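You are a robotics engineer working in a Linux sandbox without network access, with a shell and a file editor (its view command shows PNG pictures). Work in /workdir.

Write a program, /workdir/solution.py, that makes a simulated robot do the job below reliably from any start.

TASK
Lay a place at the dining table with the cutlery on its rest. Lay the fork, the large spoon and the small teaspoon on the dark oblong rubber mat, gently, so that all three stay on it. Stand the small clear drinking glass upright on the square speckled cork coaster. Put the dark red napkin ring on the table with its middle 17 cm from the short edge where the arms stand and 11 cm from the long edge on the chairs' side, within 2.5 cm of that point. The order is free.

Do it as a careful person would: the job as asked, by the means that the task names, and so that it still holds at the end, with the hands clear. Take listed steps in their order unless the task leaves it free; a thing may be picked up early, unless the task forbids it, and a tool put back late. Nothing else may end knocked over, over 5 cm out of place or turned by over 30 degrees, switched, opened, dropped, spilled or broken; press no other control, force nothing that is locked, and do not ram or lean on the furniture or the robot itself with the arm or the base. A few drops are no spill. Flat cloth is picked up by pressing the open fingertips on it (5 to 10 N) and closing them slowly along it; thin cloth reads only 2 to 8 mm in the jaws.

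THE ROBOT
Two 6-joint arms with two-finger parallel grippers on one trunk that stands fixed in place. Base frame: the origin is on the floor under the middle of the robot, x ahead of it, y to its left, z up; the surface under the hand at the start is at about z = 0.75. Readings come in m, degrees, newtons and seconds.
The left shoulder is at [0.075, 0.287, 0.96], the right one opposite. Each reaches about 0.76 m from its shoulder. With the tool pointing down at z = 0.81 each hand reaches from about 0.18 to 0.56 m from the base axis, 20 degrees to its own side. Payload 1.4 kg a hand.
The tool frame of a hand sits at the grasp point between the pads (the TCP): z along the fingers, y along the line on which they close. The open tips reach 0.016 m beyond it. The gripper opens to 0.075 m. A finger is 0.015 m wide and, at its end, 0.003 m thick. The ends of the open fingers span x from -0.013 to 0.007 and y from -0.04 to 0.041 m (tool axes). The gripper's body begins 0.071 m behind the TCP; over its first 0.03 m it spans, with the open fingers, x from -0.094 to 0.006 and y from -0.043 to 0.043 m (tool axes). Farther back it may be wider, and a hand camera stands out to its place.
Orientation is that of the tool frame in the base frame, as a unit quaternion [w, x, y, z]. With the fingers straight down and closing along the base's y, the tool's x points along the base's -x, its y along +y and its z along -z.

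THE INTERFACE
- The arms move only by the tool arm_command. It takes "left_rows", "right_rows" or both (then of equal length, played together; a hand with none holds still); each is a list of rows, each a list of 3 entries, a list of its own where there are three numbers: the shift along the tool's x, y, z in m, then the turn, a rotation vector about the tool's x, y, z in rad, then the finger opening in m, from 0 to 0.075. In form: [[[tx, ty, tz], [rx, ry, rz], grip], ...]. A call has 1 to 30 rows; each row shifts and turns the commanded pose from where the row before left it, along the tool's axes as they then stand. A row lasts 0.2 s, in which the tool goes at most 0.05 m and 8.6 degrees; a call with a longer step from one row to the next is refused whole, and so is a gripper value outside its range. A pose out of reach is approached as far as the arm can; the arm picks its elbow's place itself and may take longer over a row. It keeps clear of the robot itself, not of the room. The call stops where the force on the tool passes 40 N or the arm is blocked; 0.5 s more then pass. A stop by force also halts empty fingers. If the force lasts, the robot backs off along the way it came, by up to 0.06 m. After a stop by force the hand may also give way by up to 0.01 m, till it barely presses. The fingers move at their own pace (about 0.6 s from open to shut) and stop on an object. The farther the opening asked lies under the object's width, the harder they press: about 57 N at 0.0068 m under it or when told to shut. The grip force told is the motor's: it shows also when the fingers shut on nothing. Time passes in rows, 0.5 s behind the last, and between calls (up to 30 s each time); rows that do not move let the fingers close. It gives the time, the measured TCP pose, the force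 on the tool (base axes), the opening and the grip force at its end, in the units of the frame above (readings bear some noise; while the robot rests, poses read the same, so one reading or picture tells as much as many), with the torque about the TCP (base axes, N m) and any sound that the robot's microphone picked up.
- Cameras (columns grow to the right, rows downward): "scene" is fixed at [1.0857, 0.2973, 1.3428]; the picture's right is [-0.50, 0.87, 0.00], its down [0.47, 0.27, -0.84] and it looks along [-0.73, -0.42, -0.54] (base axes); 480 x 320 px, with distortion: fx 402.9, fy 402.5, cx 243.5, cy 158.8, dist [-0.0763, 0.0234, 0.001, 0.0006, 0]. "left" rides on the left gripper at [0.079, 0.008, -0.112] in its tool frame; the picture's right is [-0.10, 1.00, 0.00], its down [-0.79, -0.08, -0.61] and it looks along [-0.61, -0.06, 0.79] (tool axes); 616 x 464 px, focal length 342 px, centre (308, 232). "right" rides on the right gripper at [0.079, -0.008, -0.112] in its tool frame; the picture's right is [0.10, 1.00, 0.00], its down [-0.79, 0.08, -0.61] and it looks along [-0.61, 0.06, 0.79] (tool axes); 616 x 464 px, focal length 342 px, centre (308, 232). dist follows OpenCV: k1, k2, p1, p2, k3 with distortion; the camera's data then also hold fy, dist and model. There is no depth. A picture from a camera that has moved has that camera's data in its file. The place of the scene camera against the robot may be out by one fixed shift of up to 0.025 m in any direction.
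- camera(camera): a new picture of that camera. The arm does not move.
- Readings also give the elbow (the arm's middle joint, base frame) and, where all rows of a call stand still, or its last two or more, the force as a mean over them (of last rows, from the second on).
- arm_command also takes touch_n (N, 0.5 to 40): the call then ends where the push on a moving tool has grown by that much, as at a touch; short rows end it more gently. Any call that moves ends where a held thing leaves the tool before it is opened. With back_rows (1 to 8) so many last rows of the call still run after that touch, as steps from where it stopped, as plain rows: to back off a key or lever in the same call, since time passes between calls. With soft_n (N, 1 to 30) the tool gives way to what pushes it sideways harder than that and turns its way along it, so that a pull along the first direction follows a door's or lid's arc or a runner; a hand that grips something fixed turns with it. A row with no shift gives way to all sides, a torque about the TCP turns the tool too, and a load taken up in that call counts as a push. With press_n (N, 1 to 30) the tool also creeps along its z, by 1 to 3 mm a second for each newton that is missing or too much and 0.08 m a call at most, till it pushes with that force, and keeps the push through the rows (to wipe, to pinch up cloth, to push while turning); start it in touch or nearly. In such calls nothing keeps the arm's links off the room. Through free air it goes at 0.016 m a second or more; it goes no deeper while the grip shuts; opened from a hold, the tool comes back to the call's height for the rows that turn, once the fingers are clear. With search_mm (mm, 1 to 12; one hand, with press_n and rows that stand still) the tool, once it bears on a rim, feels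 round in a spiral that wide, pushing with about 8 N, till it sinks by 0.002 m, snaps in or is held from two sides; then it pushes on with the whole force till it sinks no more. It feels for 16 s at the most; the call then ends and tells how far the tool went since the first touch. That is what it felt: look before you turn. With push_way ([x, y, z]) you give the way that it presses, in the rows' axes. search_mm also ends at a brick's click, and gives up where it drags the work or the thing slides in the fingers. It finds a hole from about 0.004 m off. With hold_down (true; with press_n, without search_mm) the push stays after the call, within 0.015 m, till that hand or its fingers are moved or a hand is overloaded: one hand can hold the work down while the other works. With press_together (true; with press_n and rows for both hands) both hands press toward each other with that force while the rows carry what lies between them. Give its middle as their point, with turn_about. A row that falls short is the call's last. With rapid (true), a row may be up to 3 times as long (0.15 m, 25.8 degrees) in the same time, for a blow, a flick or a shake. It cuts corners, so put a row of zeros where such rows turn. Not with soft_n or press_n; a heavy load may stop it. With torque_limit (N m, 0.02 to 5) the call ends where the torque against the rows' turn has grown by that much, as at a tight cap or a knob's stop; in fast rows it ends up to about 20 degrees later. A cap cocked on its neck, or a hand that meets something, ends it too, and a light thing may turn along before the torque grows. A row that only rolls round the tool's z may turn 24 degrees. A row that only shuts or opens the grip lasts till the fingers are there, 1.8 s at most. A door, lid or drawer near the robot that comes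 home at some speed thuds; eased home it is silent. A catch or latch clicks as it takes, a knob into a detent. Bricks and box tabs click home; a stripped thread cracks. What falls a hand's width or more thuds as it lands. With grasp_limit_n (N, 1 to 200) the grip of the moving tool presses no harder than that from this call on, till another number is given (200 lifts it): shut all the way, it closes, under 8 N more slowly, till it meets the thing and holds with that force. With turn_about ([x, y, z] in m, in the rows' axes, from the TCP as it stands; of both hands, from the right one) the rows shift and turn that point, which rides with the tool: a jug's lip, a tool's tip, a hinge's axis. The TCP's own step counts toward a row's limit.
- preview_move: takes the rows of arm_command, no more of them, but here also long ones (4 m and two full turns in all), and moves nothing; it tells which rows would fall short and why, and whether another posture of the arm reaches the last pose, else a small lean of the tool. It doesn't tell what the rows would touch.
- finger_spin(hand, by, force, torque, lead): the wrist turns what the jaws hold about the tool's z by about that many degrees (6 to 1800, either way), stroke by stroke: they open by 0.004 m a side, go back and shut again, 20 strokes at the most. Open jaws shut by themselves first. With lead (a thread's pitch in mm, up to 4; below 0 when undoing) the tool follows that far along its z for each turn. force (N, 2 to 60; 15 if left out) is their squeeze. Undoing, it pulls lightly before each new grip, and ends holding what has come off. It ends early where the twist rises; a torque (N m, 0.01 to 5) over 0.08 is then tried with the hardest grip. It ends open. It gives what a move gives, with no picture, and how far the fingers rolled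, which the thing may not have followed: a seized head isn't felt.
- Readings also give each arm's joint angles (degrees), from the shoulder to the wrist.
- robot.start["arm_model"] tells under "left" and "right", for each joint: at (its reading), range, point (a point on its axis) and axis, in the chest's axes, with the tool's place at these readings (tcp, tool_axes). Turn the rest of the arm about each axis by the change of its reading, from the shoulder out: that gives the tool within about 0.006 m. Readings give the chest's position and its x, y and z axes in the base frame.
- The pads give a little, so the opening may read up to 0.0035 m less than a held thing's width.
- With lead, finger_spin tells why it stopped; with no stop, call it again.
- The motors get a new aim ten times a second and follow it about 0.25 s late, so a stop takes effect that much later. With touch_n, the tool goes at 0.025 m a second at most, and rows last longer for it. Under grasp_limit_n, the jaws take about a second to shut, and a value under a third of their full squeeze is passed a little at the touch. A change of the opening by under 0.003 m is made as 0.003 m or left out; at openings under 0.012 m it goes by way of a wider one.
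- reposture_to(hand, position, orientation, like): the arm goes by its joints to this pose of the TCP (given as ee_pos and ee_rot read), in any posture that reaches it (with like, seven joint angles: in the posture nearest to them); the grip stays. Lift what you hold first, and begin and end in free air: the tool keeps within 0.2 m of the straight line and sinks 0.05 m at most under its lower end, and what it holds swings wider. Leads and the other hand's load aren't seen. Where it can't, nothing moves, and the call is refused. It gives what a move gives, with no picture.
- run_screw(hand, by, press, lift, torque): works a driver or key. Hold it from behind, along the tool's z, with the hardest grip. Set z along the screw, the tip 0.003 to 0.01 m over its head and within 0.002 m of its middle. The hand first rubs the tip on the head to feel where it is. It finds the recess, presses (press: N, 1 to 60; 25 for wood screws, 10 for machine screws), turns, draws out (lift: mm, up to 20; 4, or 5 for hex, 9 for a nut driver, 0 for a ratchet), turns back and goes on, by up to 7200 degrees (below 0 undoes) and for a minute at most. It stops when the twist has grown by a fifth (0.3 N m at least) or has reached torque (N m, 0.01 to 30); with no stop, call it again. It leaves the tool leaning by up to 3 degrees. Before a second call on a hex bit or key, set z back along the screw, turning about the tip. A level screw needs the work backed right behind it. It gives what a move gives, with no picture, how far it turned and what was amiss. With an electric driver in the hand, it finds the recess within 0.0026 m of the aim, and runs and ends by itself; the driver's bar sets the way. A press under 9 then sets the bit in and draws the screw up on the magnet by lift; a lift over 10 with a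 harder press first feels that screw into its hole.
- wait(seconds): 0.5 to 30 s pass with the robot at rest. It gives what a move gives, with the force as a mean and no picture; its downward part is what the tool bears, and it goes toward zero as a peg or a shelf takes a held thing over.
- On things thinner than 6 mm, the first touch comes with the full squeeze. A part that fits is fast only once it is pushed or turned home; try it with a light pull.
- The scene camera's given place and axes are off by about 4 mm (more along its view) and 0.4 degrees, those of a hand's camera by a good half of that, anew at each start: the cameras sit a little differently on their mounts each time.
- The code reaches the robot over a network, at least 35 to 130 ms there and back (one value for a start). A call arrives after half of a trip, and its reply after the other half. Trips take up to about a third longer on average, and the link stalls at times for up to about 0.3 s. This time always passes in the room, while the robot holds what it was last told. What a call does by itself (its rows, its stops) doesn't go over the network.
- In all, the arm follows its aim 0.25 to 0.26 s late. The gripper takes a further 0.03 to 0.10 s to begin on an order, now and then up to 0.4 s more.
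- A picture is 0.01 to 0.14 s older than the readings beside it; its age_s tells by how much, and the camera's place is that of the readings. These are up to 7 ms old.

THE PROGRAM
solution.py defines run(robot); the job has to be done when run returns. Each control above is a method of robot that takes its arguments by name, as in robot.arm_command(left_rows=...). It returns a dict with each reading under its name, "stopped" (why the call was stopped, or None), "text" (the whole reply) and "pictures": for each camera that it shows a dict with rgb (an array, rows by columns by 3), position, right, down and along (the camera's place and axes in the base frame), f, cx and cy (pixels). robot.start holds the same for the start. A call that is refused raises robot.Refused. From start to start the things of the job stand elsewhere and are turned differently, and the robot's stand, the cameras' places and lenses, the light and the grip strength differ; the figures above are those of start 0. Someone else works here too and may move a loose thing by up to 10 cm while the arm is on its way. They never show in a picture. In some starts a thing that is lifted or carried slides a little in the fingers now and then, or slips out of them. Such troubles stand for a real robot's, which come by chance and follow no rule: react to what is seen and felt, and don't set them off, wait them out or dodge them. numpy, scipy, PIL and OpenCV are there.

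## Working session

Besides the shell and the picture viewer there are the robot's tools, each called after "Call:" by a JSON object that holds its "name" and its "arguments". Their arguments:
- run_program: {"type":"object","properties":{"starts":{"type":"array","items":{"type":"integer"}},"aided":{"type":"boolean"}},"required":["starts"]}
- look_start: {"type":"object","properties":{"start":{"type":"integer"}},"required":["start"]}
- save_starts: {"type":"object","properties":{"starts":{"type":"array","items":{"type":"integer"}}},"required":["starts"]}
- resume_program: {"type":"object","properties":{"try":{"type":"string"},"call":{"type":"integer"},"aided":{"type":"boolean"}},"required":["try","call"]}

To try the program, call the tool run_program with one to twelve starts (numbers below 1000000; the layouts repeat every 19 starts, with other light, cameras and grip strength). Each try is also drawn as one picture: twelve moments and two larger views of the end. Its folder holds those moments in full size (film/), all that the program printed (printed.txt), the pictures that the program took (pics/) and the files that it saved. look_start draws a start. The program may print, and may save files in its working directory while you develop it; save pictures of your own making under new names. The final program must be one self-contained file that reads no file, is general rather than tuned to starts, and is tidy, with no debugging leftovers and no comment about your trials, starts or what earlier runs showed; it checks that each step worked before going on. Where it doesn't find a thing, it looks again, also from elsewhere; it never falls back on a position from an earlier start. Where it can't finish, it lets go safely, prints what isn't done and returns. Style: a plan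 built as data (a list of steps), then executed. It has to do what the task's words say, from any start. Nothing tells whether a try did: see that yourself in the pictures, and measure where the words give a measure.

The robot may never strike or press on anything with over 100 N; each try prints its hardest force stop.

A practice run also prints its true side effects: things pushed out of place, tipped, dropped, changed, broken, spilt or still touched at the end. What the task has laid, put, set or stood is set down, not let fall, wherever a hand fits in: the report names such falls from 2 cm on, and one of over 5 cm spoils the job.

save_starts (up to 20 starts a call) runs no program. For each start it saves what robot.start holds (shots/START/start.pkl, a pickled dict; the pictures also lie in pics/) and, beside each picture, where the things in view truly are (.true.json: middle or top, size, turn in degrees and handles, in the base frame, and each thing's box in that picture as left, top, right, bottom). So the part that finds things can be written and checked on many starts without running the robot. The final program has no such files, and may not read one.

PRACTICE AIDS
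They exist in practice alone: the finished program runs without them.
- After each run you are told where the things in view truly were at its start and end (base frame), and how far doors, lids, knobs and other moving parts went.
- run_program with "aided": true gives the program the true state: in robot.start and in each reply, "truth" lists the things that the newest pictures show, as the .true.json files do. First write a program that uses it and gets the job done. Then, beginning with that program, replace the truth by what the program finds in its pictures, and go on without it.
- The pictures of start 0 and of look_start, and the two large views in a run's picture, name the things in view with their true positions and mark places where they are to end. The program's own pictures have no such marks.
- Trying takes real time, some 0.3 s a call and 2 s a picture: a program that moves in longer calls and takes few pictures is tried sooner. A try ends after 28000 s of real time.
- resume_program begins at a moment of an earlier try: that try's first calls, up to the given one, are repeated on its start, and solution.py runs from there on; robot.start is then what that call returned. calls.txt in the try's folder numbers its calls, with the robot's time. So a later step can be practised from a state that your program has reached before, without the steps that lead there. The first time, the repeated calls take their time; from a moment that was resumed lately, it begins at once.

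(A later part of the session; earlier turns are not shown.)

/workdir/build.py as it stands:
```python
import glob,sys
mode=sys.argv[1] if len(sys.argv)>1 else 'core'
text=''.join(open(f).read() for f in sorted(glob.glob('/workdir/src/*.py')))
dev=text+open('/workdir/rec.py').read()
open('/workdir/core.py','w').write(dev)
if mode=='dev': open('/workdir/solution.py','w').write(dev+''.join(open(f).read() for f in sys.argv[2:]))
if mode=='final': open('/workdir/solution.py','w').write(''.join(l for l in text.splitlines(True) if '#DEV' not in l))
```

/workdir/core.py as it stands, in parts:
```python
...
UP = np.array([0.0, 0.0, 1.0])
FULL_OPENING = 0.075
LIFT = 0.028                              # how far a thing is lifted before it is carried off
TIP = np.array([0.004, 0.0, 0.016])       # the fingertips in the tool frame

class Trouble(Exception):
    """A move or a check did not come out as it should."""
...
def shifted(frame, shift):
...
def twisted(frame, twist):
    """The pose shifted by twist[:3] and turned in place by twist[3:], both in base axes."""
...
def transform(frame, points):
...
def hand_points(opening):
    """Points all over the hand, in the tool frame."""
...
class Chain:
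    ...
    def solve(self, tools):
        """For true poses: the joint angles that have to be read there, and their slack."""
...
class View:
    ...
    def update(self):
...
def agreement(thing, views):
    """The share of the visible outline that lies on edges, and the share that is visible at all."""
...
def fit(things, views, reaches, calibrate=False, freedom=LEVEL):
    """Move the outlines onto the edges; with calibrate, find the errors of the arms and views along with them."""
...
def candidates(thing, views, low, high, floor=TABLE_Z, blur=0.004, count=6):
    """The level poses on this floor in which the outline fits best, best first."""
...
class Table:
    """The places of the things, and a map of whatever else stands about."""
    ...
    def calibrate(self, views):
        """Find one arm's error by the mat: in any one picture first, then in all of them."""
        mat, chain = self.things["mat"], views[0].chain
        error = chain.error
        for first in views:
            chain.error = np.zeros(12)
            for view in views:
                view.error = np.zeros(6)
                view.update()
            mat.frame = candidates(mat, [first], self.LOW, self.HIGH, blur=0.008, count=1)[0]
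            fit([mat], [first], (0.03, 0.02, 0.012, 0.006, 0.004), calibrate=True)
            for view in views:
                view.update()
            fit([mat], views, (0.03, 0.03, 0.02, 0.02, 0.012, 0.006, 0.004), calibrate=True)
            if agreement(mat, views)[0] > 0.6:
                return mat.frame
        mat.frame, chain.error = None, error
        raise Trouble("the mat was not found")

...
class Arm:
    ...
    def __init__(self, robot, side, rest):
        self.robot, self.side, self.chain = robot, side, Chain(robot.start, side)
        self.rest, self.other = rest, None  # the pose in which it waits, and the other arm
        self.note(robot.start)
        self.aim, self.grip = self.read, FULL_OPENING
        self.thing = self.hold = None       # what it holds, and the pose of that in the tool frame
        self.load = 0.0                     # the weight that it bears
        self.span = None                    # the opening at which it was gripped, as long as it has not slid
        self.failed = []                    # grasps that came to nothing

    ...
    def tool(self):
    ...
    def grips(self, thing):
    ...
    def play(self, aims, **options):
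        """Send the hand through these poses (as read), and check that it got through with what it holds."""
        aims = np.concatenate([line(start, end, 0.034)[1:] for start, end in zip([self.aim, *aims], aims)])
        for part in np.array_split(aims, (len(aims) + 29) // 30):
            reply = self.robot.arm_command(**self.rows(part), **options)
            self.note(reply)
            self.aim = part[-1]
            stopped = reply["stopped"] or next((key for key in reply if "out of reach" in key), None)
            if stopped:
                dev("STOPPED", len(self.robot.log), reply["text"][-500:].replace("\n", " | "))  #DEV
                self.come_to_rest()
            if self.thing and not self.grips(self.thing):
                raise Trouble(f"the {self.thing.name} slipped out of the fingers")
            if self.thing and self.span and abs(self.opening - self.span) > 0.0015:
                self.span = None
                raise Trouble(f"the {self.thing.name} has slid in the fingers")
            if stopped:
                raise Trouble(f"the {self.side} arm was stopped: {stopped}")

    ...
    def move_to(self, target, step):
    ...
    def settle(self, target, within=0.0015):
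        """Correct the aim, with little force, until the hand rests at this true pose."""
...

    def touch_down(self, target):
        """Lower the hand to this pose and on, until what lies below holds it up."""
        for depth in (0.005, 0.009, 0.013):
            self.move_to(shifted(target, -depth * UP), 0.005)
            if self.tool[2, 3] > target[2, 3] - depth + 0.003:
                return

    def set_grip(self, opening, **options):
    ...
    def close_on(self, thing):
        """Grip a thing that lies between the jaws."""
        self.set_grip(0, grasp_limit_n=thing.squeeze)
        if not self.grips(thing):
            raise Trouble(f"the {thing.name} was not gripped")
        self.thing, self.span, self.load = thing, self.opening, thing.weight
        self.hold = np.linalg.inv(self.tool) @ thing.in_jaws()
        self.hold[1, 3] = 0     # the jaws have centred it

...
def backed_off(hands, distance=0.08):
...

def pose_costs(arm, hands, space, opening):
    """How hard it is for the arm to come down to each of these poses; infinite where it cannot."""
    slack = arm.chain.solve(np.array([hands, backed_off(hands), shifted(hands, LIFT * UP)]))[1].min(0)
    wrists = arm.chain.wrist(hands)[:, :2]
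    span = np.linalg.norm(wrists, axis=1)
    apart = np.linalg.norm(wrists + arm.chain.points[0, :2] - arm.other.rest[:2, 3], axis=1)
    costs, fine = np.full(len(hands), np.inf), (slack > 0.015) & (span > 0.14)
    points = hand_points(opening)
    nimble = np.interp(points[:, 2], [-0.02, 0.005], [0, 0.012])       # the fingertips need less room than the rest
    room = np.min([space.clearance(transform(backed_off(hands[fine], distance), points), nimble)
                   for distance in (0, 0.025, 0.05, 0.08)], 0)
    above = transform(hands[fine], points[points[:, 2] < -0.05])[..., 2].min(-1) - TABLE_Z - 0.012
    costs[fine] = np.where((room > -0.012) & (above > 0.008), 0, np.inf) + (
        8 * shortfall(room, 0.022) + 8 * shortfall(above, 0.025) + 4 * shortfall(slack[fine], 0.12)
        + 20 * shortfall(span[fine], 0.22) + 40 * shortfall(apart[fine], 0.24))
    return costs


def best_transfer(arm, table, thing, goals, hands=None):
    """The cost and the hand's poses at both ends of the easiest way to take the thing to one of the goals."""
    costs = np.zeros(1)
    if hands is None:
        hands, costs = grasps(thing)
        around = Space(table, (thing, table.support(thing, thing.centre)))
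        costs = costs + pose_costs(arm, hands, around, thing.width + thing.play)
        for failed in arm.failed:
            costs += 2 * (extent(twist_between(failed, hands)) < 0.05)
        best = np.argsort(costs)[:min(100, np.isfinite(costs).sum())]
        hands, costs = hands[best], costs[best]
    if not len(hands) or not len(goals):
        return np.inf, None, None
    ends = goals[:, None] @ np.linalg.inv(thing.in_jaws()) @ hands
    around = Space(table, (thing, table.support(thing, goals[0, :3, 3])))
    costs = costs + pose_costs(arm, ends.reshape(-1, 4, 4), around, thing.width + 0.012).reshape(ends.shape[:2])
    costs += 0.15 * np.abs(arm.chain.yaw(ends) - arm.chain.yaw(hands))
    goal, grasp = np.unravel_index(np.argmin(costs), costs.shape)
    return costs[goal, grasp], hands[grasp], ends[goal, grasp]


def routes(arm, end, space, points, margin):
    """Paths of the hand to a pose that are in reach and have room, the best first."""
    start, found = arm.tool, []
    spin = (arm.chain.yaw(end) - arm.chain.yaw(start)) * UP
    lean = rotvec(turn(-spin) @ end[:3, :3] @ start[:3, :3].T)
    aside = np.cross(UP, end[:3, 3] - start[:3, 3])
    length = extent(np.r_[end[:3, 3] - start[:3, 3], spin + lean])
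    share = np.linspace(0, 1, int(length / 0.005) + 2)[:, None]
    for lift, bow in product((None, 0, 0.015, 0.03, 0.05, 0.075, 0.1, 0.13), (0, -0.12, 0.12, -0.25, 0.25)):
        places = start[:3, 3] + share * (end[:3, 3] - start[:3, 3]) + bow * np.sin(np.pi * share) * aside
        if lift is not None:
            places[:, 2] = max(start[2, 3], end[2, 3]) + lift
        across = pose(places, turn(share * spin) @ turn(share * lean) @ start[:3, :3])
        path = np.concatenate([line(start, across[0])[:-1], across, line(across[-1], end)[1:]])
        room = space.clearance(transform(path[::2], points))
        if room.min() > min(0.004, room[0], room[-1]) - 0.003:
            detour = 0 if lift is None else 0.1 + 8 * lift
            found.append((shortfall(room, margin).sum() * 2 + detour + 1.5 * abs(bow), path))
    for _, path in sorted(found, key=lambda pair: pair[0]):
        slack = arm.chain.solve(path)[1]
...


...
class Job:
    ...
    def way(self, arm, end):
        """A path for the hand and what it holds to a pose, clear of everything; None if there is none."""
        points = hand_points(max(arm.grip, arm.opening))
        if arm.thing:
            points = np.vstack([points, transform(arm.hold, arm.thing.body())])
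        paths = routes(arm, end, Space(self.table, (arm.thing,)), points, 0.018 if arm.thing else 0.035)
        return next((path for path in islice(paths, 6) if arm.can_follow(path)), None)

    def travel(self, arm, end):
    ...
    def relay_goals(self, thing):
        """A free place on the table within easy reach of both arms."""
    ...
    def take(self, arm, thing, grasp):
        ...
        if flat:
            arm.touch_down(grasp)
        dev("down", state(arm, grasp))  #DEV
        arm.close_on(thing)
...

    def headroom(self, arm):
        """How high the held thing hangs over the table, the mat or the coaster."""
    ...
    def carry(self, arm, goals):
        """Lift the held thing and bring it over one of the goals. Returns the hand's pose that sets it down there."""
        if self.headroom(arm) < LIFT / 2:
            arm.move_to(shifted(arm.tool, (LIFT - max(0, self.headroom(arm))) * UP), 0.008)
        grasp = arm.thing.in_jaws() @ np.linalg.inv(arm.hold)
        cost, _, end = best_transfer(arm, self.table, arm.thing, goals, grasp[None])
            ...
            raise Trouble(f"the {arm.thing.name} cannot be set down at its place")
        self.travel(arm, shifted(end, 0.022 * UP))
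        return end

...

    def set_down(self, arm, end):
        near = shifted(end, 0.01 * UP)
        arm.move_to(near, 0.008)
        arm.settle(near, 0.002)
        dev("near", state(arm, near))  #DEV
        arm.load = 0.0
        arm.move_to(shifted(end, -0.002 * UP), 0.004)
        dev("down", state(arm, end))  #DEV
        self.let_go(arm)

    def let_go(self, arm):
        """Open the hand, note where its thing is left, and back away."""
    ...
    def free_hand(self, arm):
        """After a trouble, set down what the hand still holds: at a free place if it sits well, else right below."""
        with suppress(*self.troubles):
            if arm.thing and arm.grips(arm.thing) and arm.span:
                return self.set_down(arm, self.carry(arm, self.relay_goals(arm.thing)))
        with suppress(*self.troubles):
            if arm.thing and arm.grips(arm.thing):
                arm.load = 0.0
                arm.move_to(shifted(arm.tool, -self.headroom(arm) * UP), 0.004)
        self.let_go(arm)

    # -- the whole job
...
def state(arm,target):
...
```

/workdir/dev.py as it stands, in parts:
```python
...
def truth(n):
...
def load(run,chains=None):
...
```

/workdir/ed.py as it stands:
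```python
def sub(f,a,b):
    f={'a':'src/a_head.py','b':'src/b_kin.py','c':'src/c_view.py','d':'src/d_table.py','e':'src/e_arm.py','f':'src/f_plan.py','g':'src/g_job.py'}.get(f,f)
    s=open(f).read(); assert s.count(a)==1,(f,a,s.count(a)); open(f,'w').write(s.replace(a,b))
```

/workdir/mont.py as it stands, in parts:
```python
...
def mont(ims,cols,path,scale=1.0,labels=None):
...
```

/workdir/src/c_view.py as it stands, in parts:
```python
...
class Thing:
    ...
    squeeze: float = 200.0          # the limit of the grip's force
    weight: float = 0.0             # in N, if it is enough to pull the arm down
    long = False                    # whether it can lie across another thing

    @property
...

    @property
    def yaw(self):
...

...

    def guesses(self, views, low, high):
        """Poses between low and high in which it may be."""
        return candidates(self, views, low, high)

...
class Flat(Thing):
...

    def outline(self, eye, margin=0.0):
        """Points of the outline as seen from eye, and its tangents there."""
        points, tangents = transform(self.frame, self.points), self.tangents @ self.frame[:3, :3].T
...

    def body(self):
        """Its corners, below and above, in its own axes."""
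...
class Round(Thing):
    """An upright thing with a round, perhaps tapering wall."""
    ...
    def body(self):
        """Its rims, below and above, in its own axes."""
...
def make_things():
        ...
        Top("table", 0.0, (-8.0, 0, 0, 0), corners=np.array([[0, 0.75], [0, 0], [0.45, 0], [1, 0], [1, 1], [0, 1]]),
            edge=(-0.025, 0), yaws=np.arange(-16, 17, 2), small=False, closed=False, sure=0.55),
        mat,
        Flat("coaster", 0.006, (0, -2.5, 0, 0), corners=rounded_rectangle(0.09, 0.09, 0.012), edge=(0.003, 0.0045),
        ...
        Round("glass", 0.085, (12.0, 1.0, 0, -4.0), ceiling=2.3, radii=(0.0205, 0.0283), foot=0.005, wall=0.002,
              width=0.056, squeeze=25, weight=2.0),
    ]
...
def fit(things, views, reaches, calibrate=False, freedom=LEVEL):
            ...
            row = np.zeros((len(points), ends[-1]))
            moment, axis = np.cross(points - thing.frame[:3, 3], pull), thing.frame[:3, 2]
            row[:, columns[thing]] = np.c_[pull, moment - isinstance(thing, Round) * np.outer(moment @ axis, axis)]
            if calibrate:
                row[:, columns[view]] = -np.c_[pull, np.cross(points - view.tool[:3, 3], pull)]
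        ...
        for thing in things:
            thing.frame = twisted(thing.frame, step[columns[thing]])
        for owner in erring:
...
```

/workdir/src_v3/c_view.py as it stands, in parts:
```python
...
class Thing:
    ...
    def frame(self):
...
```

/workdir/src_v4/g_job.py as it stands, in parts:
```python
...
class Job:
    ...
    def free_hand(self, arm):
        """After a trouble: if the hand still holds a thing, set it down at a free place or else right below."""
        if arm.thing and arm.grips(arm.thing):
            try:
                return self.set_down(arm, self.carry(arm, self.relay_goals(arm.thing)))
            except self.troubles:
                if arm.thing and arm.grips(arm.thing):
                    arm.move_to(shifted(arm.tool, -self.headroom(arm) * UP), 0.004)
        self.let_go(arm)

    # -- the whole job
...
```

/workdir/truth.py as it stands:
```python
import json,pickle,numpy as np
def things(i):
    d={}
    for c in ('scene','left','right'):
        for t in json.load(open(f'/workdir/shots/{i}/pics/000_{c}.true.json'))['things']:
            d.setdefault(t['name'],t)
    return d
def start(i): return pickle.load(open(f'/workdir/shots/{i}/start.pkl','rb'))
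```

```bash
cd /workdir && python3 tr.py 023_start115 left 170 184; python3 tr.py 023_start115 right 144 156; head -12 runs/023_start115/dev.txt | cut -c1-250; cat pc.py; python3 pc.py 023_start115 160 190 0.7 3
```

```text
170 wait 0 t 219.9 [603.  80. 831.] tilt 36 w 74.7 g 0.1 F [-4.6, 1.9, -0.4]  
171 camera
172 arm_command 6 t 221.8 [608.  80. 816.] tilt 36 w 74.7 g 0.0 F [-6.3, 2.7, 0.5]  
173 arm_command 1 t 222.6 [609.  79. 814.] tilt 36 w 74.7 g 0.1 F [2.5, -1.6, 2.4]  
174 arm_command 1 t 223.4 [607.  80. 813.] tilt 36 w 74.7 g 0.2 F [0.0, 0.1, 0.4]  
175 arm_command 2 t 225.4 [606.  80. 813.] tilt 36 w 55.9 g 24.0 F [-6.3, 2.4, 0.0]  
176 arm_command 6 t 227.2 [606.  79. 839.] tilt 35 w 55.9 g 23.8 F [-4.6, 2.2, -4.6]  
177 preview_move
178 arm_command 17 t 231.4 [391. 138. 841.] tilt 36 w 57.7 g 27.5 F [3.1, -1.6, -1.1]  
179 arm_command 8 t 233.7 [405. 134. 832.] tilt 39 w 57.7 g 26.0 F [-1.2, 0.7, 7.2]  
180 arm_command 2 t 234.8 [394. 138. 820.] tilt 36 w 69.6 g 0.0 F [-1.6, 0.8, 2.1]  
181 arm_command 9 t 237.3 [373. 145. 892.] tilt 36 w 69.6 g 0.1 F [0.7, 1.0, -1.7]  
182 wait 0 t 238.3 [373. 145. 892.] tilt 36 w 69.6 g 0.1 F [0.3, 0.5, -2.8]  
183 camera
184 preview_move
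144 arm_command 1 t 184.0 [475. 109. 782.] tilt 32 w 66.6 g 0.0 F [-1.4, -1.5, 2.5]  
145 arm_command 1 t 184.8 [476. 109. 784.] tilt 32 w 66.6 g 0.1 F [4.8, 3.2, -1.3]  
146 arm_command 2 t 186.8 [476. 108. 783.] tilt 32 w 45.9 g 23.1 F [-0.1, 1.2, 0.3]  
147 arm_command 6 t 188.6 [475. 107. 804.] tilt 32 w 45.9 g 22.7 F [1.4, 0.6, -2.0]  
148 preview_move
149 arm_command 24 t 194.3 [ 414. -240.  800.] tilt 31 w 43.3 g 22.1 F [0.4, 0.5, 2.1]  
150 arm_command 8 t 196.5 [ 414. -240.  778.] tilt 31 w 43.3 g 22.8 F [0.8, 0.9, 1.8]  
151 arm_command 2 t 197.7 [ 414. -240.  777.] tilt 31 w 56.2 g 0.1 F [-0.6, 0.1, 1.5]  
152 arm_command 10 t 200.3 [ 398. -259.  867.] tilt 31 w 56.2 g 0.0 F [-1.7, 0.9, -4.3]  
153 wait 0 t 201.4 [ 398. -259.  867.] tilt 31 w 56.2 g 0.1 F [0.5, 0.4, -2.1]  
154 camera
155 preview_move
156 arm_command 10 t 205.1 [ 255. -281.  976.] tilt 5 w 56.2 g 0.0 F [-3.0, 0.9, -3.3]  
travel right 30 top 0.982
  locate table 13 ['0.68+0.00', '0.68+0.00', '0.62+0.00'] [ 225.3 -355.7]
  locate coaster 13 ['0.64+0.00', '0.37+0.00', '0.33+0.00'] [375.6 133. ]
  locate pill box 13 ['0.52+0.00', '0.37+0.00', '0.36+0.00'] [471.6 321.5]
  locate fork 13 ['0.96+0.00', '0.74+0.00', '0.46+0.00'] [ 380.6 -172.1]
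  locate spoon 13 ['0.97+0.00', '0.97+0.00', '0.97+0.00'] [ 381.  -232.4]
  locate teaspoon 13 ['0.77+0.00', '0.29+0.00', '0.26+0.00'] [436.6  23.9]
  loose teaspoon [('0.91-0.10', [436.0, 24.0, 752.0], [1.0, -4.0]), ('0.77+0.00', [437.0, 24.0, 750.0], [0.0, 0.0])]
  locate ring 13 ['0.86+0.00', '0.30+0.00', '0.30+0.00'] [472.3  82.9]
  locate glass 13 ['0.93+0.00', '0.51+0.00', '0.51+0.00'] [592.  68.]
  locate table 13 ['0.78+0.00', '0.69+0.00', '0.65+0.00'] [ 224.8 -356.6]
  locate coaster 13 ['0.67+0.00', '0.43+0.00', '0.38+0.00'] [378.7 130.3]
from dev import *
# pc.py RUN callA callB [scale] [cols]: pictures by call number
run=sys.argv[1];start,ch,views,n=load(run);a=int(sys.argv[2]);b=int(sys.argv[3])
vs=[v for v in views if a<=v.call<=b];mont([v.rgb for v in vs],int(sys.argv[5]) if len(sys.argv)>5 else 3,'v/a.png',float(sys.argv[4]) if len(sys.argv)>4 else 0.8,[f'c{v.call} {v.side}' for v in vs])
```

View /workdir/v/a.png

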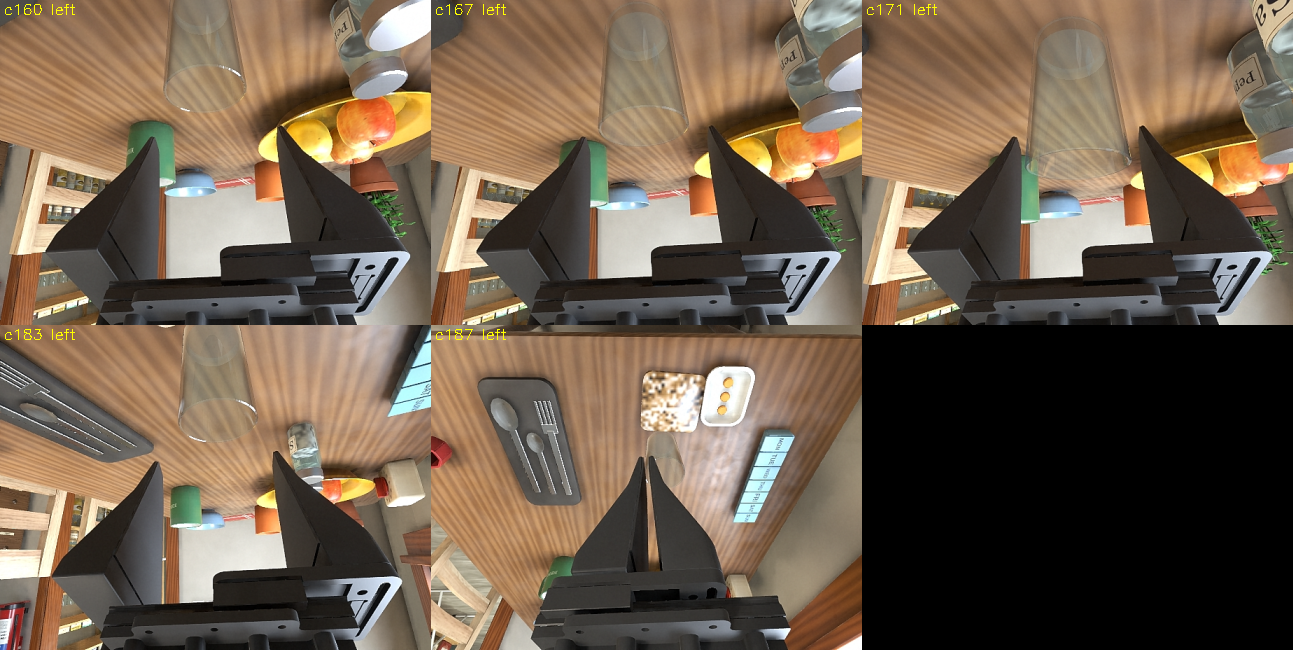

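```bash
cd /workdir; for s in 110 114 117 118; do echo "### $s"; grep -v "locate .* 1[2-4] " runs/023_start$s/dev.txt | grep -E -B2 -A2 "^(!!|survey|  loose)|relay" | grep -v "^travel\|^--" | cut -c1-230; done
```

```text
### 110
  loose fork [('0.39+0.00', [500.0, 502.0, 750.0], [0.0, 0.0]), ('0.38+0.00', [506.0, 502.0, 750.0], [0.0, 0.0])]
  loose spoon [('0.43-0.10', [452.0, -174.0, 756.0], [0.0, -4.0]), ('0.32+0.00', [499.0, 503.0, 750.0], [0.0, 0.0])]
  loose teaspoon [('0.39+0.00', [399.0, 503.0, 750.0], [0.0, -0.0]), ('0.31+0.00', [251.0, 420.0, 750.0], [0.0, -0.0])]
  loose ring [('0.26+0.00', [583.0, 185.0, 762.0], [-0.0, 0.0]), ('0.24+0.00', [590.0, 171.0, 774.0], [-90.0, -0.0])]
  loose glass [('0.34+0.00', [808.0, 218.0, 750.0], [-0.0, 0.0]), ('0.32+0.00', [659.0, 149.0, 750.0], [0.0, 0.0])]
  loose fork [('0.39+0.00', [500.0, 502.0, 750.0], [0.0, 0.0]), ('0.38+0.00', [506.0, 502.0, 750.0], [0.0, 0.0])]
  loose spoon [('0.43-0.10', [452.0, -174.0, 756.0], [0.0, -4.0]), ('0.32+0.00', [499.0, 503.0, 750.0], [0.0, 0.0])]
  loose teaspoon [('0.39+0.00', [399.0, 503.0, 750.0], [0.0, -0.0]), ('0.31+0.00', [251.0, 420.0, 750.0], [0.0, -0.0])]
  loose ring [('0.26+0.00', [583.0, 185.0, 762.0], [-0.0, 0.0]), ('0.24+0.00', [590.0, 171.0, 774.0], [-90.0, -0.0])]
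  loose glass [('0.34+0.00', [808.0, 218.0, 750.0], [-0.0, 0.0]), ('0.32+0.00', [659.0, 149.0, 750.0], [0.0, 0.0])]
survey [7, 6] {'mat': [511, 211]}
  loose teaspoon [('0.71+0.00', [510.0, 69.0, 750.0], [0.0, 0.0]), ('0.71-0.10', [510.0, 69.0, 751.0], [0.0, -1.0])]
  loose teaspoon [('0.71+0.00', [510.0, 69.0, 750.0], [0.0, 0.0]), ('0.71-0.10', [510.0, 69.0, 751.0], [0.0, -1.0])]
survey [7, 6] {'table': [300, -316], 'mat': [477, -30], 'coaster': [365, 120], 'pill box': [544, 366], 'fork': [456, -129], 'spoon': [456, -190], 'teaspoon': [510, 69], 'ring': [583, 178], 'glass': [706, 118]}
choose fork ['4.2', '0.7']
== fork right  yaw -1 tilt 16
  locate glass 1 ['0.69+0.15', '0.69-0.15', '0.63-0.15'] [  5.9 -14.9]
choose ring ['inf', 'inf', '5.1', 'inf']
== ring left relay yaw -40 tilt 35
  locate ring 1 ['1.00+0.15'] [-1.9  0.9]
  loose glass [('0.74+0.15', [353.0, 114.0, 756.0], [-0.0, 0.0]), ('0.75+0.05', [353.0, 115.0, 756.0], [0.0, 1.0])]
survey [7, 6] {'table': [303, -309], 'mat': [477, -24], 'coaster': [364, 126], 'pill box': [542, 375], 'fork': [482, 5], 'spoon': [471, -54], 'teaspoon': [511, -27], 'glass': [353, 115], 'ring': [470, -205]}
choose glass ['0.0', '1.0']
== glass left  yaw 76 tilt 0
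  locate coaster 1 ['0.92+0.15'] [-0.5 -0.6]
  locate glass 1 ['0.62+0.15', '0.71-0.15', '0.59-0.15'] [ 2.9 -6.4]
  loose glass [('0.75+0.15', [366.0, 124.0, 756.0], [-0.0, -0.0]), ('0.77+0.05', [364.0, 124.0, 756.0], [-1.0, 0.0])]
survey [7, 6] {'table': [301, -311], 'mat': [476, -26], 'coaster': [363, 124], 'pill box': [542, 372], 'fork': [481, 2], 'spoon': [470, -56], 'teaspoon': [510, -29], 'ring': [468, -208], 'glass': [366, 124]}
### 114
survey [7, 6] {'table': [240, -305], 'mat': [418, -22], 'coaster': [307, 144], 'pill box': [486, 376], 'fork': [397, -121], 'spoon': [396, -181], 'teaspoon': [451, 78], 'ring': [414, 158], 'glass': [673, 59]}
choose fork ['1.6', '0.1']
== fork right  yaw -1 tilt 8
near d[-0.2, -1.7, -0.4] r[-0.3, 0.2, -0.6] F[0, 1, 0] w34.4
  locate spoon 1 ['1.00-0.15', '1.00-0.15', '0.78-0.15'] [ 31.7 -77.3]
!! 90 the spoon has been moved
  locate spoon 1 ['1.00+0.15'] [0.9 0.8]
choose spoon ['inf', '0.0']
  locate glass 1 ['0.41+0.15', '0.48-0.15', '0.45-0.15'] [-0.7  1. ]
  locate glass 1 ['0.00+0.15'] [0. 0.]
!! 232 the glass is not to be seen where it was
  locate glass 1 ['0.53+0.15', '0.54-0.15', '0.52-0.15'] [ 0.1 -0. ]
  loose glass [('0.73+0.15', [299.0, 154.0, 756.0], [0.0, -0.0]), ('0.71+0.05', [297.0, 152.0, 757.0], [1.0, -3.0])]
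survey [7, 6] {'table': [239, -309], 'mat': [418, -25], 'coaster': [308, 141], 'pill box': [487, 371], 'fork': [415, 9], 'spoon': [408, -51], 'teaspoon': [445, -21], 'ring': [411, -200], 'glass': [299, 154]}
choose glass ['0.0', '2.5']
== glass left  yaw -79 tilt 0
  locate glass 1 ['0.52+0.15', '0.62-0.15', '0.52-0.15'] [ 1.2 -0.9]
survey [7, 6] {'table': [240, -306], 'mat': [418, -22], 'coaster': [307, 145], 'pill box': [486, 377], 'fork': [415, 12], 'spoon': [408, -48], 'teaspoon': [446, -18], 'ring': [412, -197], 'glass': [305, 143]}
### 117
survey [7, 6] {'table': [252, -313], 'mat': [431, -30], 'coaster': [322, 132], 'pill box': [498, 368], 'fork': [409, -129], 'spoon': [408, -189], 'teaspoon': [463, 70], 'ring': [590, 165], 'glass': [616, 40]}
choose fork ['2.3', '0.4']
== fork right  yaw -1 tilt 8
  locate spoon 1 ['0.33-0.15', '0.00+0.15', '0.27-0.15'] [-6.7 97.2]
  locate spoon 1 ['0.03+0.15'] [-1.5  2.1]
!! 90 the spoon is not to be seen where it was
  locate spoon 1 ['0.00+0.15'] [0. 2.]
  locate spoon 1 ['0.04+0.15'] [-1.6  2.3]
!!! 95 the spoon is not to be seen where it was
survey [7, 6] {'table': [252, -316], 'mat': [431, -31], 'coaster': [323, 130], 'pill box': [499, 365], 'spoon': [343, -234], 'teaspoon': [463, 69], 'ring': [590, 163], 'glass': [616, 38], 'fork': [431, 3]}
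choose spoon ['inf', '0.0']
== spoon right  yaw -1 tilt 0
  locate glass 1 ['0.72+0.15', '0.72-0.15', '0.28-0.15'] [-0.9  4.6]
choose ring ['6.2', 'inf', '6.1', 'inf']
== ring left relay yaw 40 tilt 35
  locate ring 1 ['0.73+0.15'] [-0.4 -1.6]
  loose glass [('0.76+0.15', [321.0, 135.0, 756.0], [0.0, -0.0]), ('0.76+0.05', [321.0, 135.0, 755.0], [0.0, -0.0])]
survey [7, 6] {'table': [254, -312], 'mat': [431, -29], 'coaster': [323, 133], 'pill box': [498, 371], 'fork': [430, 6], 'spoon': [423, -54], 'teaspoon': [456, -22], 'glass': [321, 136], 'ring': [420, -207]}
### 118
survey [7, 6] {'table': [233, -315], 'mat': [413, -32], 'coaster': [352, 150], 'pill box': [485, 364], 'fork': [391, -131], 'spoon': [390, -192], 'teaspoon': [447, 67], 'ring': [521, 201], 'glass': [594, 10]}
choose fork ['2.4', '0.1']
== fork right  yaw -1 tilt 8
down d[-0.7, 0.6, -0.9] r[0.2, 0.0, 0.2] F[-5, 1, 1] w65.2
shut d[2.0, -0.6, -0.1] r[0.2, -0.2, 0.3] F[-2, 0, 2] w45.7
!! 175 the ring cannot be set down at its place
near d[1.1, 0.4, -0.4] r[0.0, -0.2, 0.1] F[3, -3, -3] w45.7
  loose glass [('0.69+0.15', [352.0, 151.0, 756.0], [-0.0, -0.0]), ('0.68+0.05', [351.0, 149.0, 757.0], [-0.0, -2.0])]
survey [7, 6] {'table': [232, -318], 'mat': [413, -35], 'coaster': [352, 148], 'pill box': [486, 361], 'fork': [412, -2], 'spoon': [404, -60], 'teaspoon': [437, -27], 'glass': [352, 151], 'ring': [404, -213]}
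```

```bash
cd /workdir && cat dev.py; cat > t41.py <<'EOF'
from dev import *
import core
start,ch,views,n=load('023_start110')
views=views[:13]
T=core.Table()
for side in ('left','right'):
    own=[v for v in views if v.side==side]
    mat=T.things['mat'];chain=own[0].chain
    for first in own:
        chain.error=np.zeros(12)
        for v in own: v.error=np.zeros(6); v.update()
        c=core.candidates(mat,[first],T.LOW,T.HIGH,blur=0.008,count=3)
        mat.frame=c[0]
        core.fit([mat],[first],(0.03,0.02,0.012,0.006,0.004),calibrate=True)
        a1=core.agreement(mat,[first])
        for v in own: v.update()
        core.fit([mat],own,(0.03,0.03,0.02,0.02,0.012,0.006,0.004),calibrate=True)
        print(side,first.call,[np.round(x[:2,3]*1000).tolist() for x in c],np.round(mat.frame[:2,3]*1000),np.round(a1,2),np.round(core.agreement(mat,own),2),np.round(np.linalg.norm(chain.error/chain.ERROR_SPREAD),1))
mont([v.rgb for v in views],5,'v/a.png',0.45,[f'c{v.call} {v.side}' for v in views])
EOF
python3 t41.py
```

```text
import pickle,time,sys,re,glob
import core as C
from core import *
from mont import *
from truth import things as true_things
np.set_printoptions(precision=1,suppress=True,linewidth=170)
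NAMES={'mat':'drip mat','coaster':'coaster','spoon':'table spoon','fork':'table fork','teaspoon':'teaspoon','ring':'napkin ring','glass':'juice glass'}
def truth(n):
    d=true_things(n%19);o={k:np.array([*d[v]['centre'][:2],np.radians(d[v]['yaw'])]) for k,v in NAMES.items()}
    o['table']=np.array([o['mat'][0]-.17,o['mat'][1]-.29,0]);o['mat'][2]=0
    return o
def load(run,chains=None):
    start,log=pickle.load(open(f'/workdir/runs/{run}/rec.pkl','rb'));ch=chains or {s:Chain(start,s) for s in ('left','right')};views=[];last=start
    for i,(name,k,r) in enumerate(log):
        if isinstance(r,str): continue
        if 'left_ee_pos' in r: last=r
        if name=='camera' and k['camera']!='scene':
            s=k['camera'];v=View(r['pictures'][s],ch[s],*read_state(last,s,ch[s]),last[s+'_grip_width']);v.rgb=r['pictures'][s]['rgb'];v.side=s;v.opening=last[s+'_grip_width'];v.call=i;views.append(v)
    return start,ch,views,int(re.search(r'start(\d+)',run).group(1))
def draw(v,ths):
    im=v.rgb.copy()
    for t in ths:
        if t.frame is None: continue
        for u in v.project(t.outline(v.eye)[0])[0]:
            if abs(u).max()<2000: cv2.circle(im,(int(u[0]*16),int(u[1]*16)),10,(0,255,0),-1,cv2.LINE_AA,4)
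    return im
def report(tb,n,views=None):
    tr=truth(n);out=[];ref=(place(tb.things['mat'])-tr['mat'])[:2]
    for name,t in tb.things.items():
        if name not in tr: continue
        if t.frame is None: out.append(name+' NONE');continue
        d=place(t)-tr[name];d[2]=wrap(d[2],np.pi/2 if name=='coaster' else 2*np.pi)*(name not in('ring','glass'))
        if name!='mat': d[:2]-=ref
        out.append('%s(%.0f %.0f %.0f)%s'%(name[:3],*(d*[1000,1000,57]),'%.2f'%agreement(t,views)[0] if views else ''))
    return ' '.join(out)
def map_pic(tb,h=None):
    h=tb.clutter if h is None else h
    im=cv2.applyColorMap(np.uint8(np.clip(h/0.12,0,1)*255),cv2.COLORMAP_TURBO)[...,::-1];im=cv2.resize(im,None,fx=2,fy=2,interpolation=0).copy()
    for t in tb.known(): cv2.polylines(im,[np.int32(((t.footprint()[:,:2]-tb.LOW)/tb.CELL*2+1)[:,::-1])],True,(255,255,255))
    return im
def calibrated(run):
    start,ch,views,n=load(run);tb=Table();e,w,p=pickle.load(open(f'/workdir/runs/{run}/cal2.pkl','rb'))
    for s in e: ch[s].error=e[s]
    for v,x in zip(views,w): v.error=x;v.update()
    for k in p: tb.things[k].frame=p[k]
    return tb,views,n
import os
def surveyed(run):
    """table after the survey (cached), all views"""
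    f=f'/workdir/runs/{run}/cal2.pkl'
    if not os.path.exists(f):
        start,ch,views,n=load(run);tb=Table();sv=views[:13];tb.survey([[v for v in sv if v.side==s] for s in ('left','right')])
        pickle.dump(({s:c.error for s,c in ch.items()},[v.error for v in sv],{k:t.frame for k,t in tb.things.items()}),open(f,'wb'))
    tb,views,n=calibrated(run)
    for v in views: v.update()
    return tb,views,n
def show_edges(v,t,reach=0.004):
    im=v.rgb.copy();e=find_edges(t,v,reach);P=v.project(e['points'])[0]
    for p,nn,m,s,seen in zip(P,e['normals'],e['miss'],e['strength'],e['seen']):
        if seen:
            cv2.circle(im,tuple(np.int32(p*16)),16,(0,0,255),-1,cv2.LINE_AA,4);cv2.circle(im,tuple(np.int32((p+nn*m)*16)),16,(int(255*(1-s)),int(255*s),0),-1,cv2.LINE_AA,4)
    return im
def place(t): return np.r_[t.frame[:2,3],t.yaw]
def surveys(views):
    """index lists of the survey views: runs of views with shut jaws"""
    out=[];cur=[]
    for v in views:
        if v.opening<0.0055 and v.read[2,3]>0.89: cur.append(v)
        else:
            if len(cur)>=10: out.append(cur)
            cur=[]
    if len(cur)>=10: out.append(cur)
    return out
left 5 [[526.0, 414.0], [229.0, 218.0], [391.0, -34.0]] [579. 408.] [0.8 0.6] [0.6 1. ] 2.8
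left 9 [[458.0, -6.0], [503.0, -1.0], [811.0, 240.0]] [480. -21.] [1.  0.6] [1. 1.] 1.7
left 13 [[464.0, -6.0], [862.0, -68.0], [402.0, -74.0]] [480. -21.] [1.  0.9] [1. 1.] 1.7
left 17 [[470.0, -12.0], [509.0, -6.0], [811.0, 234.0]] [480. -21.] [1.  0.6] [1. 1.] 1.7
left 21 [[458.0, -1.0], [778.0, 330.0], [509.0, 66.0]] [480. -21.] [1.  0.7] [1. 1.] 1.7
left 25 [[453.0, 10.0], [341.0, -365.0], [705.0, 218.0]] [480. -21.] [1.  0.6] [1. 1.] 1.7
left 29 [[442.0, 5.0], [391.0, 5.0], [223.0, 318.0]] [480. -21.] [1. 1.] [1. 1.] 1.7
right 33 [[436.0, -23.0], [475.0, -354.0], [218.0, -74.0]] [471. -20.] [1.  0.7] [1. 1.] 2.2
right 37 [[470.0, -23.0], [772.0, 150.0], [738.0, 206.0]] [471. -20.] [1.  0.8] [1. 1.] 2.2
right 41 [[475.0, -29.0], [744.0, 296.0], [895.0, -51.0]] [471. -21.] [1.  0.5] [1. 1.] 2.2
right 45 [[447.0, -29.0], [850.0, -46.0], [783.0, 55.0]] [471. -20.] [1.  0.8] [1. 1.] 2.2
right 49 [[447.0, -34.0], [699.0, 229.0], [828.0, -342.0]] [471. -20.] [1.  0.9] [1. 1.] 2.2
right 53 [[425.0, -29.0], [352.0, -29.0], [206.0, -152.0]] [471. -20.] [1.  0.9] [1. 1.] 2.2
```

View /workdir/v/a.png

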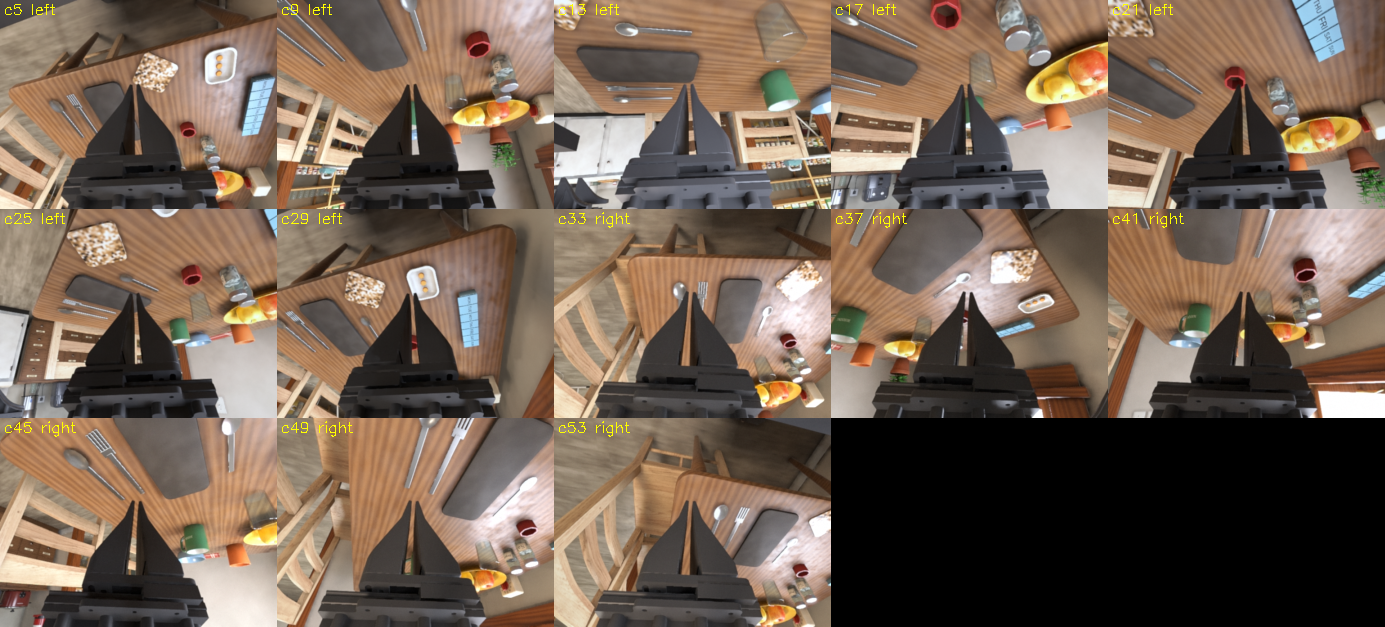

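```bash
cd /workdir && cat surv.py; grep -o "mat([^)]*)[0-9.]*" base_surv.txt | sed 's/.*)//' | sort | uniq -c; cat > t42.py <<'EOF'
from dev import *
import core
for run in sys.argv[1:]:
    start,ch,views,n=load(run)
    views=views[:13];T=core.Table();out=[]
    for side in ('left','right'):
        own=[v for v in views if v.side==side]
        mat=T.things['mat'];chain=own[0].chain
        for first in own[:3]:
            chain.error=np.zeros(12)
            for v in own: v.error=np.zeros(6); v.update()
            mat.frame=core.candidates(mat,[first],T.LOW,T.HIGH,blur=0.008,count=1)[0]
            core.fit([mat],[first],(0.03,0.02,0.012,0.006,0.004),calibrate=True)
            for v in own: v.update()
            core.fit([mat],own,(0.03,0.03,0.02,0.02,0.012,0.006,0.004),calibrate=True)
            ok=np.linalg.norm(mat.frame[:2,3]-truth(n)['mat'][:2])<0.03
            out.append('%.2f%s'%(core.agreement(mat,own)[0],'' if ok else 'X'))
    print(run,*out,flush=True)
EOF
(python3 t42.py $(cd runs; ls -d 022_*) > /tmp/a.txt &  python3 t42.py $(cd runs; ls -d 023_*) > /tmp/b.txt; wait); cat /tmp/a.txt /tmp/b.txt
```

```text
from dev import *
for run in sys.argv[1:]:
    run=os.path.basename(run);start,ch,views,n=load(run);tb=Table();k=12 if run.startswith('005') else 13;sv=views[:k];by=[[v for v in sv if v.side==s] for s in ('left','right')]
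    DEVLOG.clear();t0=time.time();tb.survey(by);print(run,report(tb,n,sv),'%.0fs'%(time.time()-t0),sum('loose' in l for l in DEVLOG),flush=True)
      1 0.99
     16 1.00
022_start100 1.00 1.00 1.00 0.99 0.99 0.56X
022_start101 0.28X 1.00 0.48X 1.00 1.00 0.35X
022_start102 1.00 1.00 1.00 0.99 0.99 0.67X
022_start103 1.00 0.34X 0.46X 1.00 0.95X 0.39X
022_start104 0.33X 0.22X 1.00 1.00 1.00 0.33X
022_start105 0.49X 1.00 1.00 0.99 0.99 0.34X
022_start106 1.00 1.00 1.00 1.00 1.00 0.28X
022_start107 1.00 0.37X 0.43X 1.00 1.00X 0.50X
022_start108 0.62X 1.00 1.00 1.00 1.00 0.35X
022_start109 1.00 0.16X 1.00 1.00 1.00X 0.23X
023_start110 0.60X 1.00 1.00 0.99 0.99 0.99
023_start111 0.58X 1.00 1.00 1.00 1.00 0.52X
023_start112 0.31X 0.23X 1.00 1.00 1.00 0.35X
023_start113 1.00 1.00 1.00 1.00 1.00 0.39X
023_start114 1.00 1.00 0.46X 1.00 1.00 0.33X
023_start115 1.00 1.00 1.00 1.00 1.00 0.35X
023_start116 0.34X 0.22X 1.00 0.98 0.98 0.35X
023_start117 1.00 0.28X 1.00 1.00 1.00 0.55X
023_start118 1.00 1.00 1.00 0.99 0.99 0.24X
```

```bash
cd /workdir && python3 - <<'EOF'
from ed import sub
# no span logic
sub('e','''            if self.thing and self.span and abs(self.opening - self.span) > 0.0015:
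                self.span = None
                raise Trouble(f"the {self.thing.name} has slid in the fingers")
''','')
sub('e','''        self.span = None                    # the opening at which it was gripped, as long as it has not slid
''','')
sub('e','''        self.thing, self.span, self.load = thing, self.opening, thing.weight
''','''        self.thing, self.load = thing, thing.weight
''')
sub('e','''    def touch_down(self, target):
        """Lower the hand to this pose and on, until what lies below holds it up."""
        for depth in (0.005, 0.009, 0.013):
            self.move_to(shifted(target, -depth * UP), 0.005)
            if self.tool[2, 3] > target[2, 3] - depth + 0.003:
                return
''','''    def touch_down(self, target, first):
        """Lower the hand in steps, from the height first over this pose to below it, until something holds it up."""
        lags = []  #DEV
        for height in np.arange(first, -0.015, -0.0045):
            self.move_to(shifted(target, height * UP), 0.005)
            lags.append("%.0f:%.1f" % (height * 1000, 1000 * (self.tool[2, 3] - target[2, 3] - height)))  #DEV
            if self.tool[2, 3] > target[2, 3] + height + np.interp(height, [0, 0.02], [0.003, 0.006]):
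                break
        dev("lags", *lags)  #DEV
''')
sub('g','''            arm.touch_down(grasp)
''','''            arm.touch_down(grasp, -0.005)
''')
sub('g','''    def set_down(self, arm, end):
        near = shifted(end, 0.01 * UP)
        arm.move_to(near, 0.008)
        arm.settle(near, 0.002)
        dev("near", state(arm, near))  #DEV
        arm.load = 0.0
        arm.move_to(shifted(end, -0.002 * UP), 0.004)
        dev("down", state(arm, end))  #DEV
        self.let_go(arm)
''','''    def set_down(self, arm, end):
        """Lower the held thing until it rests, which is early if it has slid down in the fingers, and let go."""
        arm.touch_down(end, arm.tool[2, 3] - end[2, 3] - 0.006)
        dev("down", state(arm, end))  #DEV
        self.let_go(arm)
''')
sub('g','''        """After a trouble, set down what the hand still holds: at a free place if it sits well, else right below."""
        with suppress(*self.troubles):
            if arm.thing and arm.grips(arm.thing) and arm.span:
                return self.set_down(arm, self.carry(arm, self.relay_goals(arm.thing)))
        with suppress(*self.troubles):
            if arm.thing and arm.grips(arm.thing):
                arm.load = 0.0
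                arm.move_to(shifted(arm.tool, -self.headroom(arm) * UP), 0.004)
        self.let_go(arm)
''','''        """After a trouble: if the hand still holds a thing, set it down at a free place or else right below."""
        with suppress(*self.troubles):
            if arm.thing and arm.grips(arm.thing):
                return self.set_down(arm, self.carry(arm, self.relay_goals(arm.thing)))
        with suppress(*self.troubles):
            if arm.thing and arm.grips(arm.thing):
                return self.set_down(arm, shifted(arm.tool, -self.headroom(arm) * UP))
        self.let_go(arm)
''')
sub('g','''        if self.headroom(arm) < LIFT / 2:
            arm.move_to(shifted(arm.tool, (LIFT - max(0, self.headroom(arm))) * UP), 0.008)
''','''        if self.headroom(arm) < arm.thing.lift / 2:
            arm.move_to(shifted(arm.tool, (arm.thing.lift - max(0, self.headroom(arm))) * UP), 0.008)
''')
sub('g','''        self.travel(arm, shifted(end, 0.022 * UP))
''','''        self.travel(arm, shifted(end, (arm.thing.lift - 0.006) * UP))
''')
sub('g','''points, 0.018 if arm.thing else 0.035)''','''points, margin)''')
sub('g','''        points = hand_points(max(arm.grip, arm.opening))
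        if arm.thing:
            points = np.vstack([points, transform(arm.hold, arm.thing.body())])
''','''        points, margin = hand_points(max(arm.grip, arm.opening)), 0.035
        if arm.thing:
            points, margin = np.vstack([points, transform(arm.hold, arm.thing.body())]), arm.thing.lift - 0.01
''')
sub('a','''LIFT = 0.028                              # how far a thing is lifted before it is carried off
''','')
sub('c','''    weight: float = 0.0             # in N, if it is enough to pull the arm down
''','''    weight: float = 0.0             # in N, if it is enough to pull the arm down
    lift: float = 0.028             # how high it is carried: low, but with room to slide down in the fingers
''')
sub('c','''              sure=0.55),
        Round("glass"''','''              lift=0.036, sure=0.55),
        Round("glass"''')
sub('c','''width=0.056, squeeze=25, weight=2.0),''','''width=0.056, squeeze=25, weight=2.0, lift=0.046),''')
sub('f','''def pose_costs(arm, hands, space, opening):
    """How hard it is for the arm to come down to each of these poses; infinite where it cannot."""
    slack = arm.chain.solve(np.array([hands, backed_off(hands), shifted(hands, LIFT * UP)]))[1].min(0)''','''def pose_costs(arm, hands, space, opening, lift):
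    """How hard it is for the arm to come down to each of these poses; infinite where it cannot."""
    slack = arm.chain.solve(np.array([hands, backed_off(hands), shifted(hands, lift * UP)]))[1].min(0)''')
sub('f','''around, thing.width + thing.play)''','''around, thing.width + thing.play, thing.lift)''')
sub('f','''    costs = costs + pose_costs(arm, ends.reshape(-1, 4, 4), around, thing.width + 0.012).reshape(ends.shape[:2])
    costs += 0.15 * np.abs(arm.chain.yaw(ends) - arm.chain.yaw(hands))
''','''    arrivals = pose_costs(arm, ends.reshape(-1, 4, 4), around, thing.width + 0.012, thing.lift)
    costs = costs + arrivals.reshape(ends.shape[:2]) + 0.15 * np.abs(arm.chain.yaw(ends) - arm.chain.yaw(hands))
''')
sub('d','''agreement(mat, views)[0] > 0.6:''','''agreement(mat, views)[0] > 0.8:''')
# no spin of round things about their own axis
sub('c','''            moment, axis = np.cross(points - thing.frame[:3, 3], pull), thing.frame[:3, 2]
            row[:, columns[thing]] = np.c_[pull, moment - isinstance(thing, Round) * np.outer(moment @ axis, axis)]
''','''            row[:, columns[thing]] = thing.visible(np.c_[pull, np.cross(points - thing.frame[:3, 3], pull)])
''')
sub('c','''twisted(thing.frame, step[columns[thing]])''','''twisted(thing.frame, thing.visible(step[columns[thing]]))''')
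sub('c','''    def guesses(self, views, low, high):
        """Poses between''','''    def visible(self, twists):
        """The part of these twists that changes its outline."""
        return twists

    def guesses(self, views, low, high):
        """Poses between''')
sub('c','''    def outline(self, eye, margin=0.0):
        """Points of the silhouette''','''    def visible(self, twists):
        spin = np.r_[0, 0, 0, self.frame[:3, 2]]
        return twists - np.multiply.outer(twists @ spin, spin)

    def outline(self, eye, margin=0.0):
        """Points of the silhouette''')
EOF
grep -n LIFT src/* *.py | grep -v "^core\|^solution"; python3 build.py dev; cat plan.py
```

```text
from dev import *
class FakeRobot:
    Refused=KeyError
    def __init__(s,start): s.start=start
for run in sys.argv[1:]:
    run=os.path.basename(run);start,ch,views,n=load(run);tb=Table();sv=views[:13];by=[[v for v in sv if v.side==s] for s in ('left','right')]
    tb.survey(by);print(run,report(tb,n,sv))
    job=Job(FakeRobot(start));job.table=tb
    for a,b in zip(job.arms,by): a.chain=b[0].chain
    for it in range(7):
        t0=time.time();DEVLOG.clear();move=job.next_move()
        if move is None: print('   end',[s.thing for s in job.pending()]);break
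        step,grasp,arm,relay=move;th=tb.things[step.thing]
        c,_,end=best_transfer(arm,tb,th,step.goals(tb) if relay is None else relay,grasp[None])
        tb.put(th,end@np.linalg.inv(grasp)@th.in_jaws())
        print('  ',step.thing,arm.side,'relay' if relay is not None else '','%s yaw %.0f->%.0f tilt %.0f q3 %.0f'%(DEVLOG[-1].split(' ',2)[2],np.degrees(arm.chain.yaw(grasp)),np.degrees(arm.chain.yaw(end)),np.degrees(np.arcsin(-grasp[2,0])),np.degrees(arm.chain.solve(grasp)[0][2])),np.round((th.centre[:2]-tb.things["mat"].centre[:2])*1000),'%.1fs'%(time.time()-t0))
```

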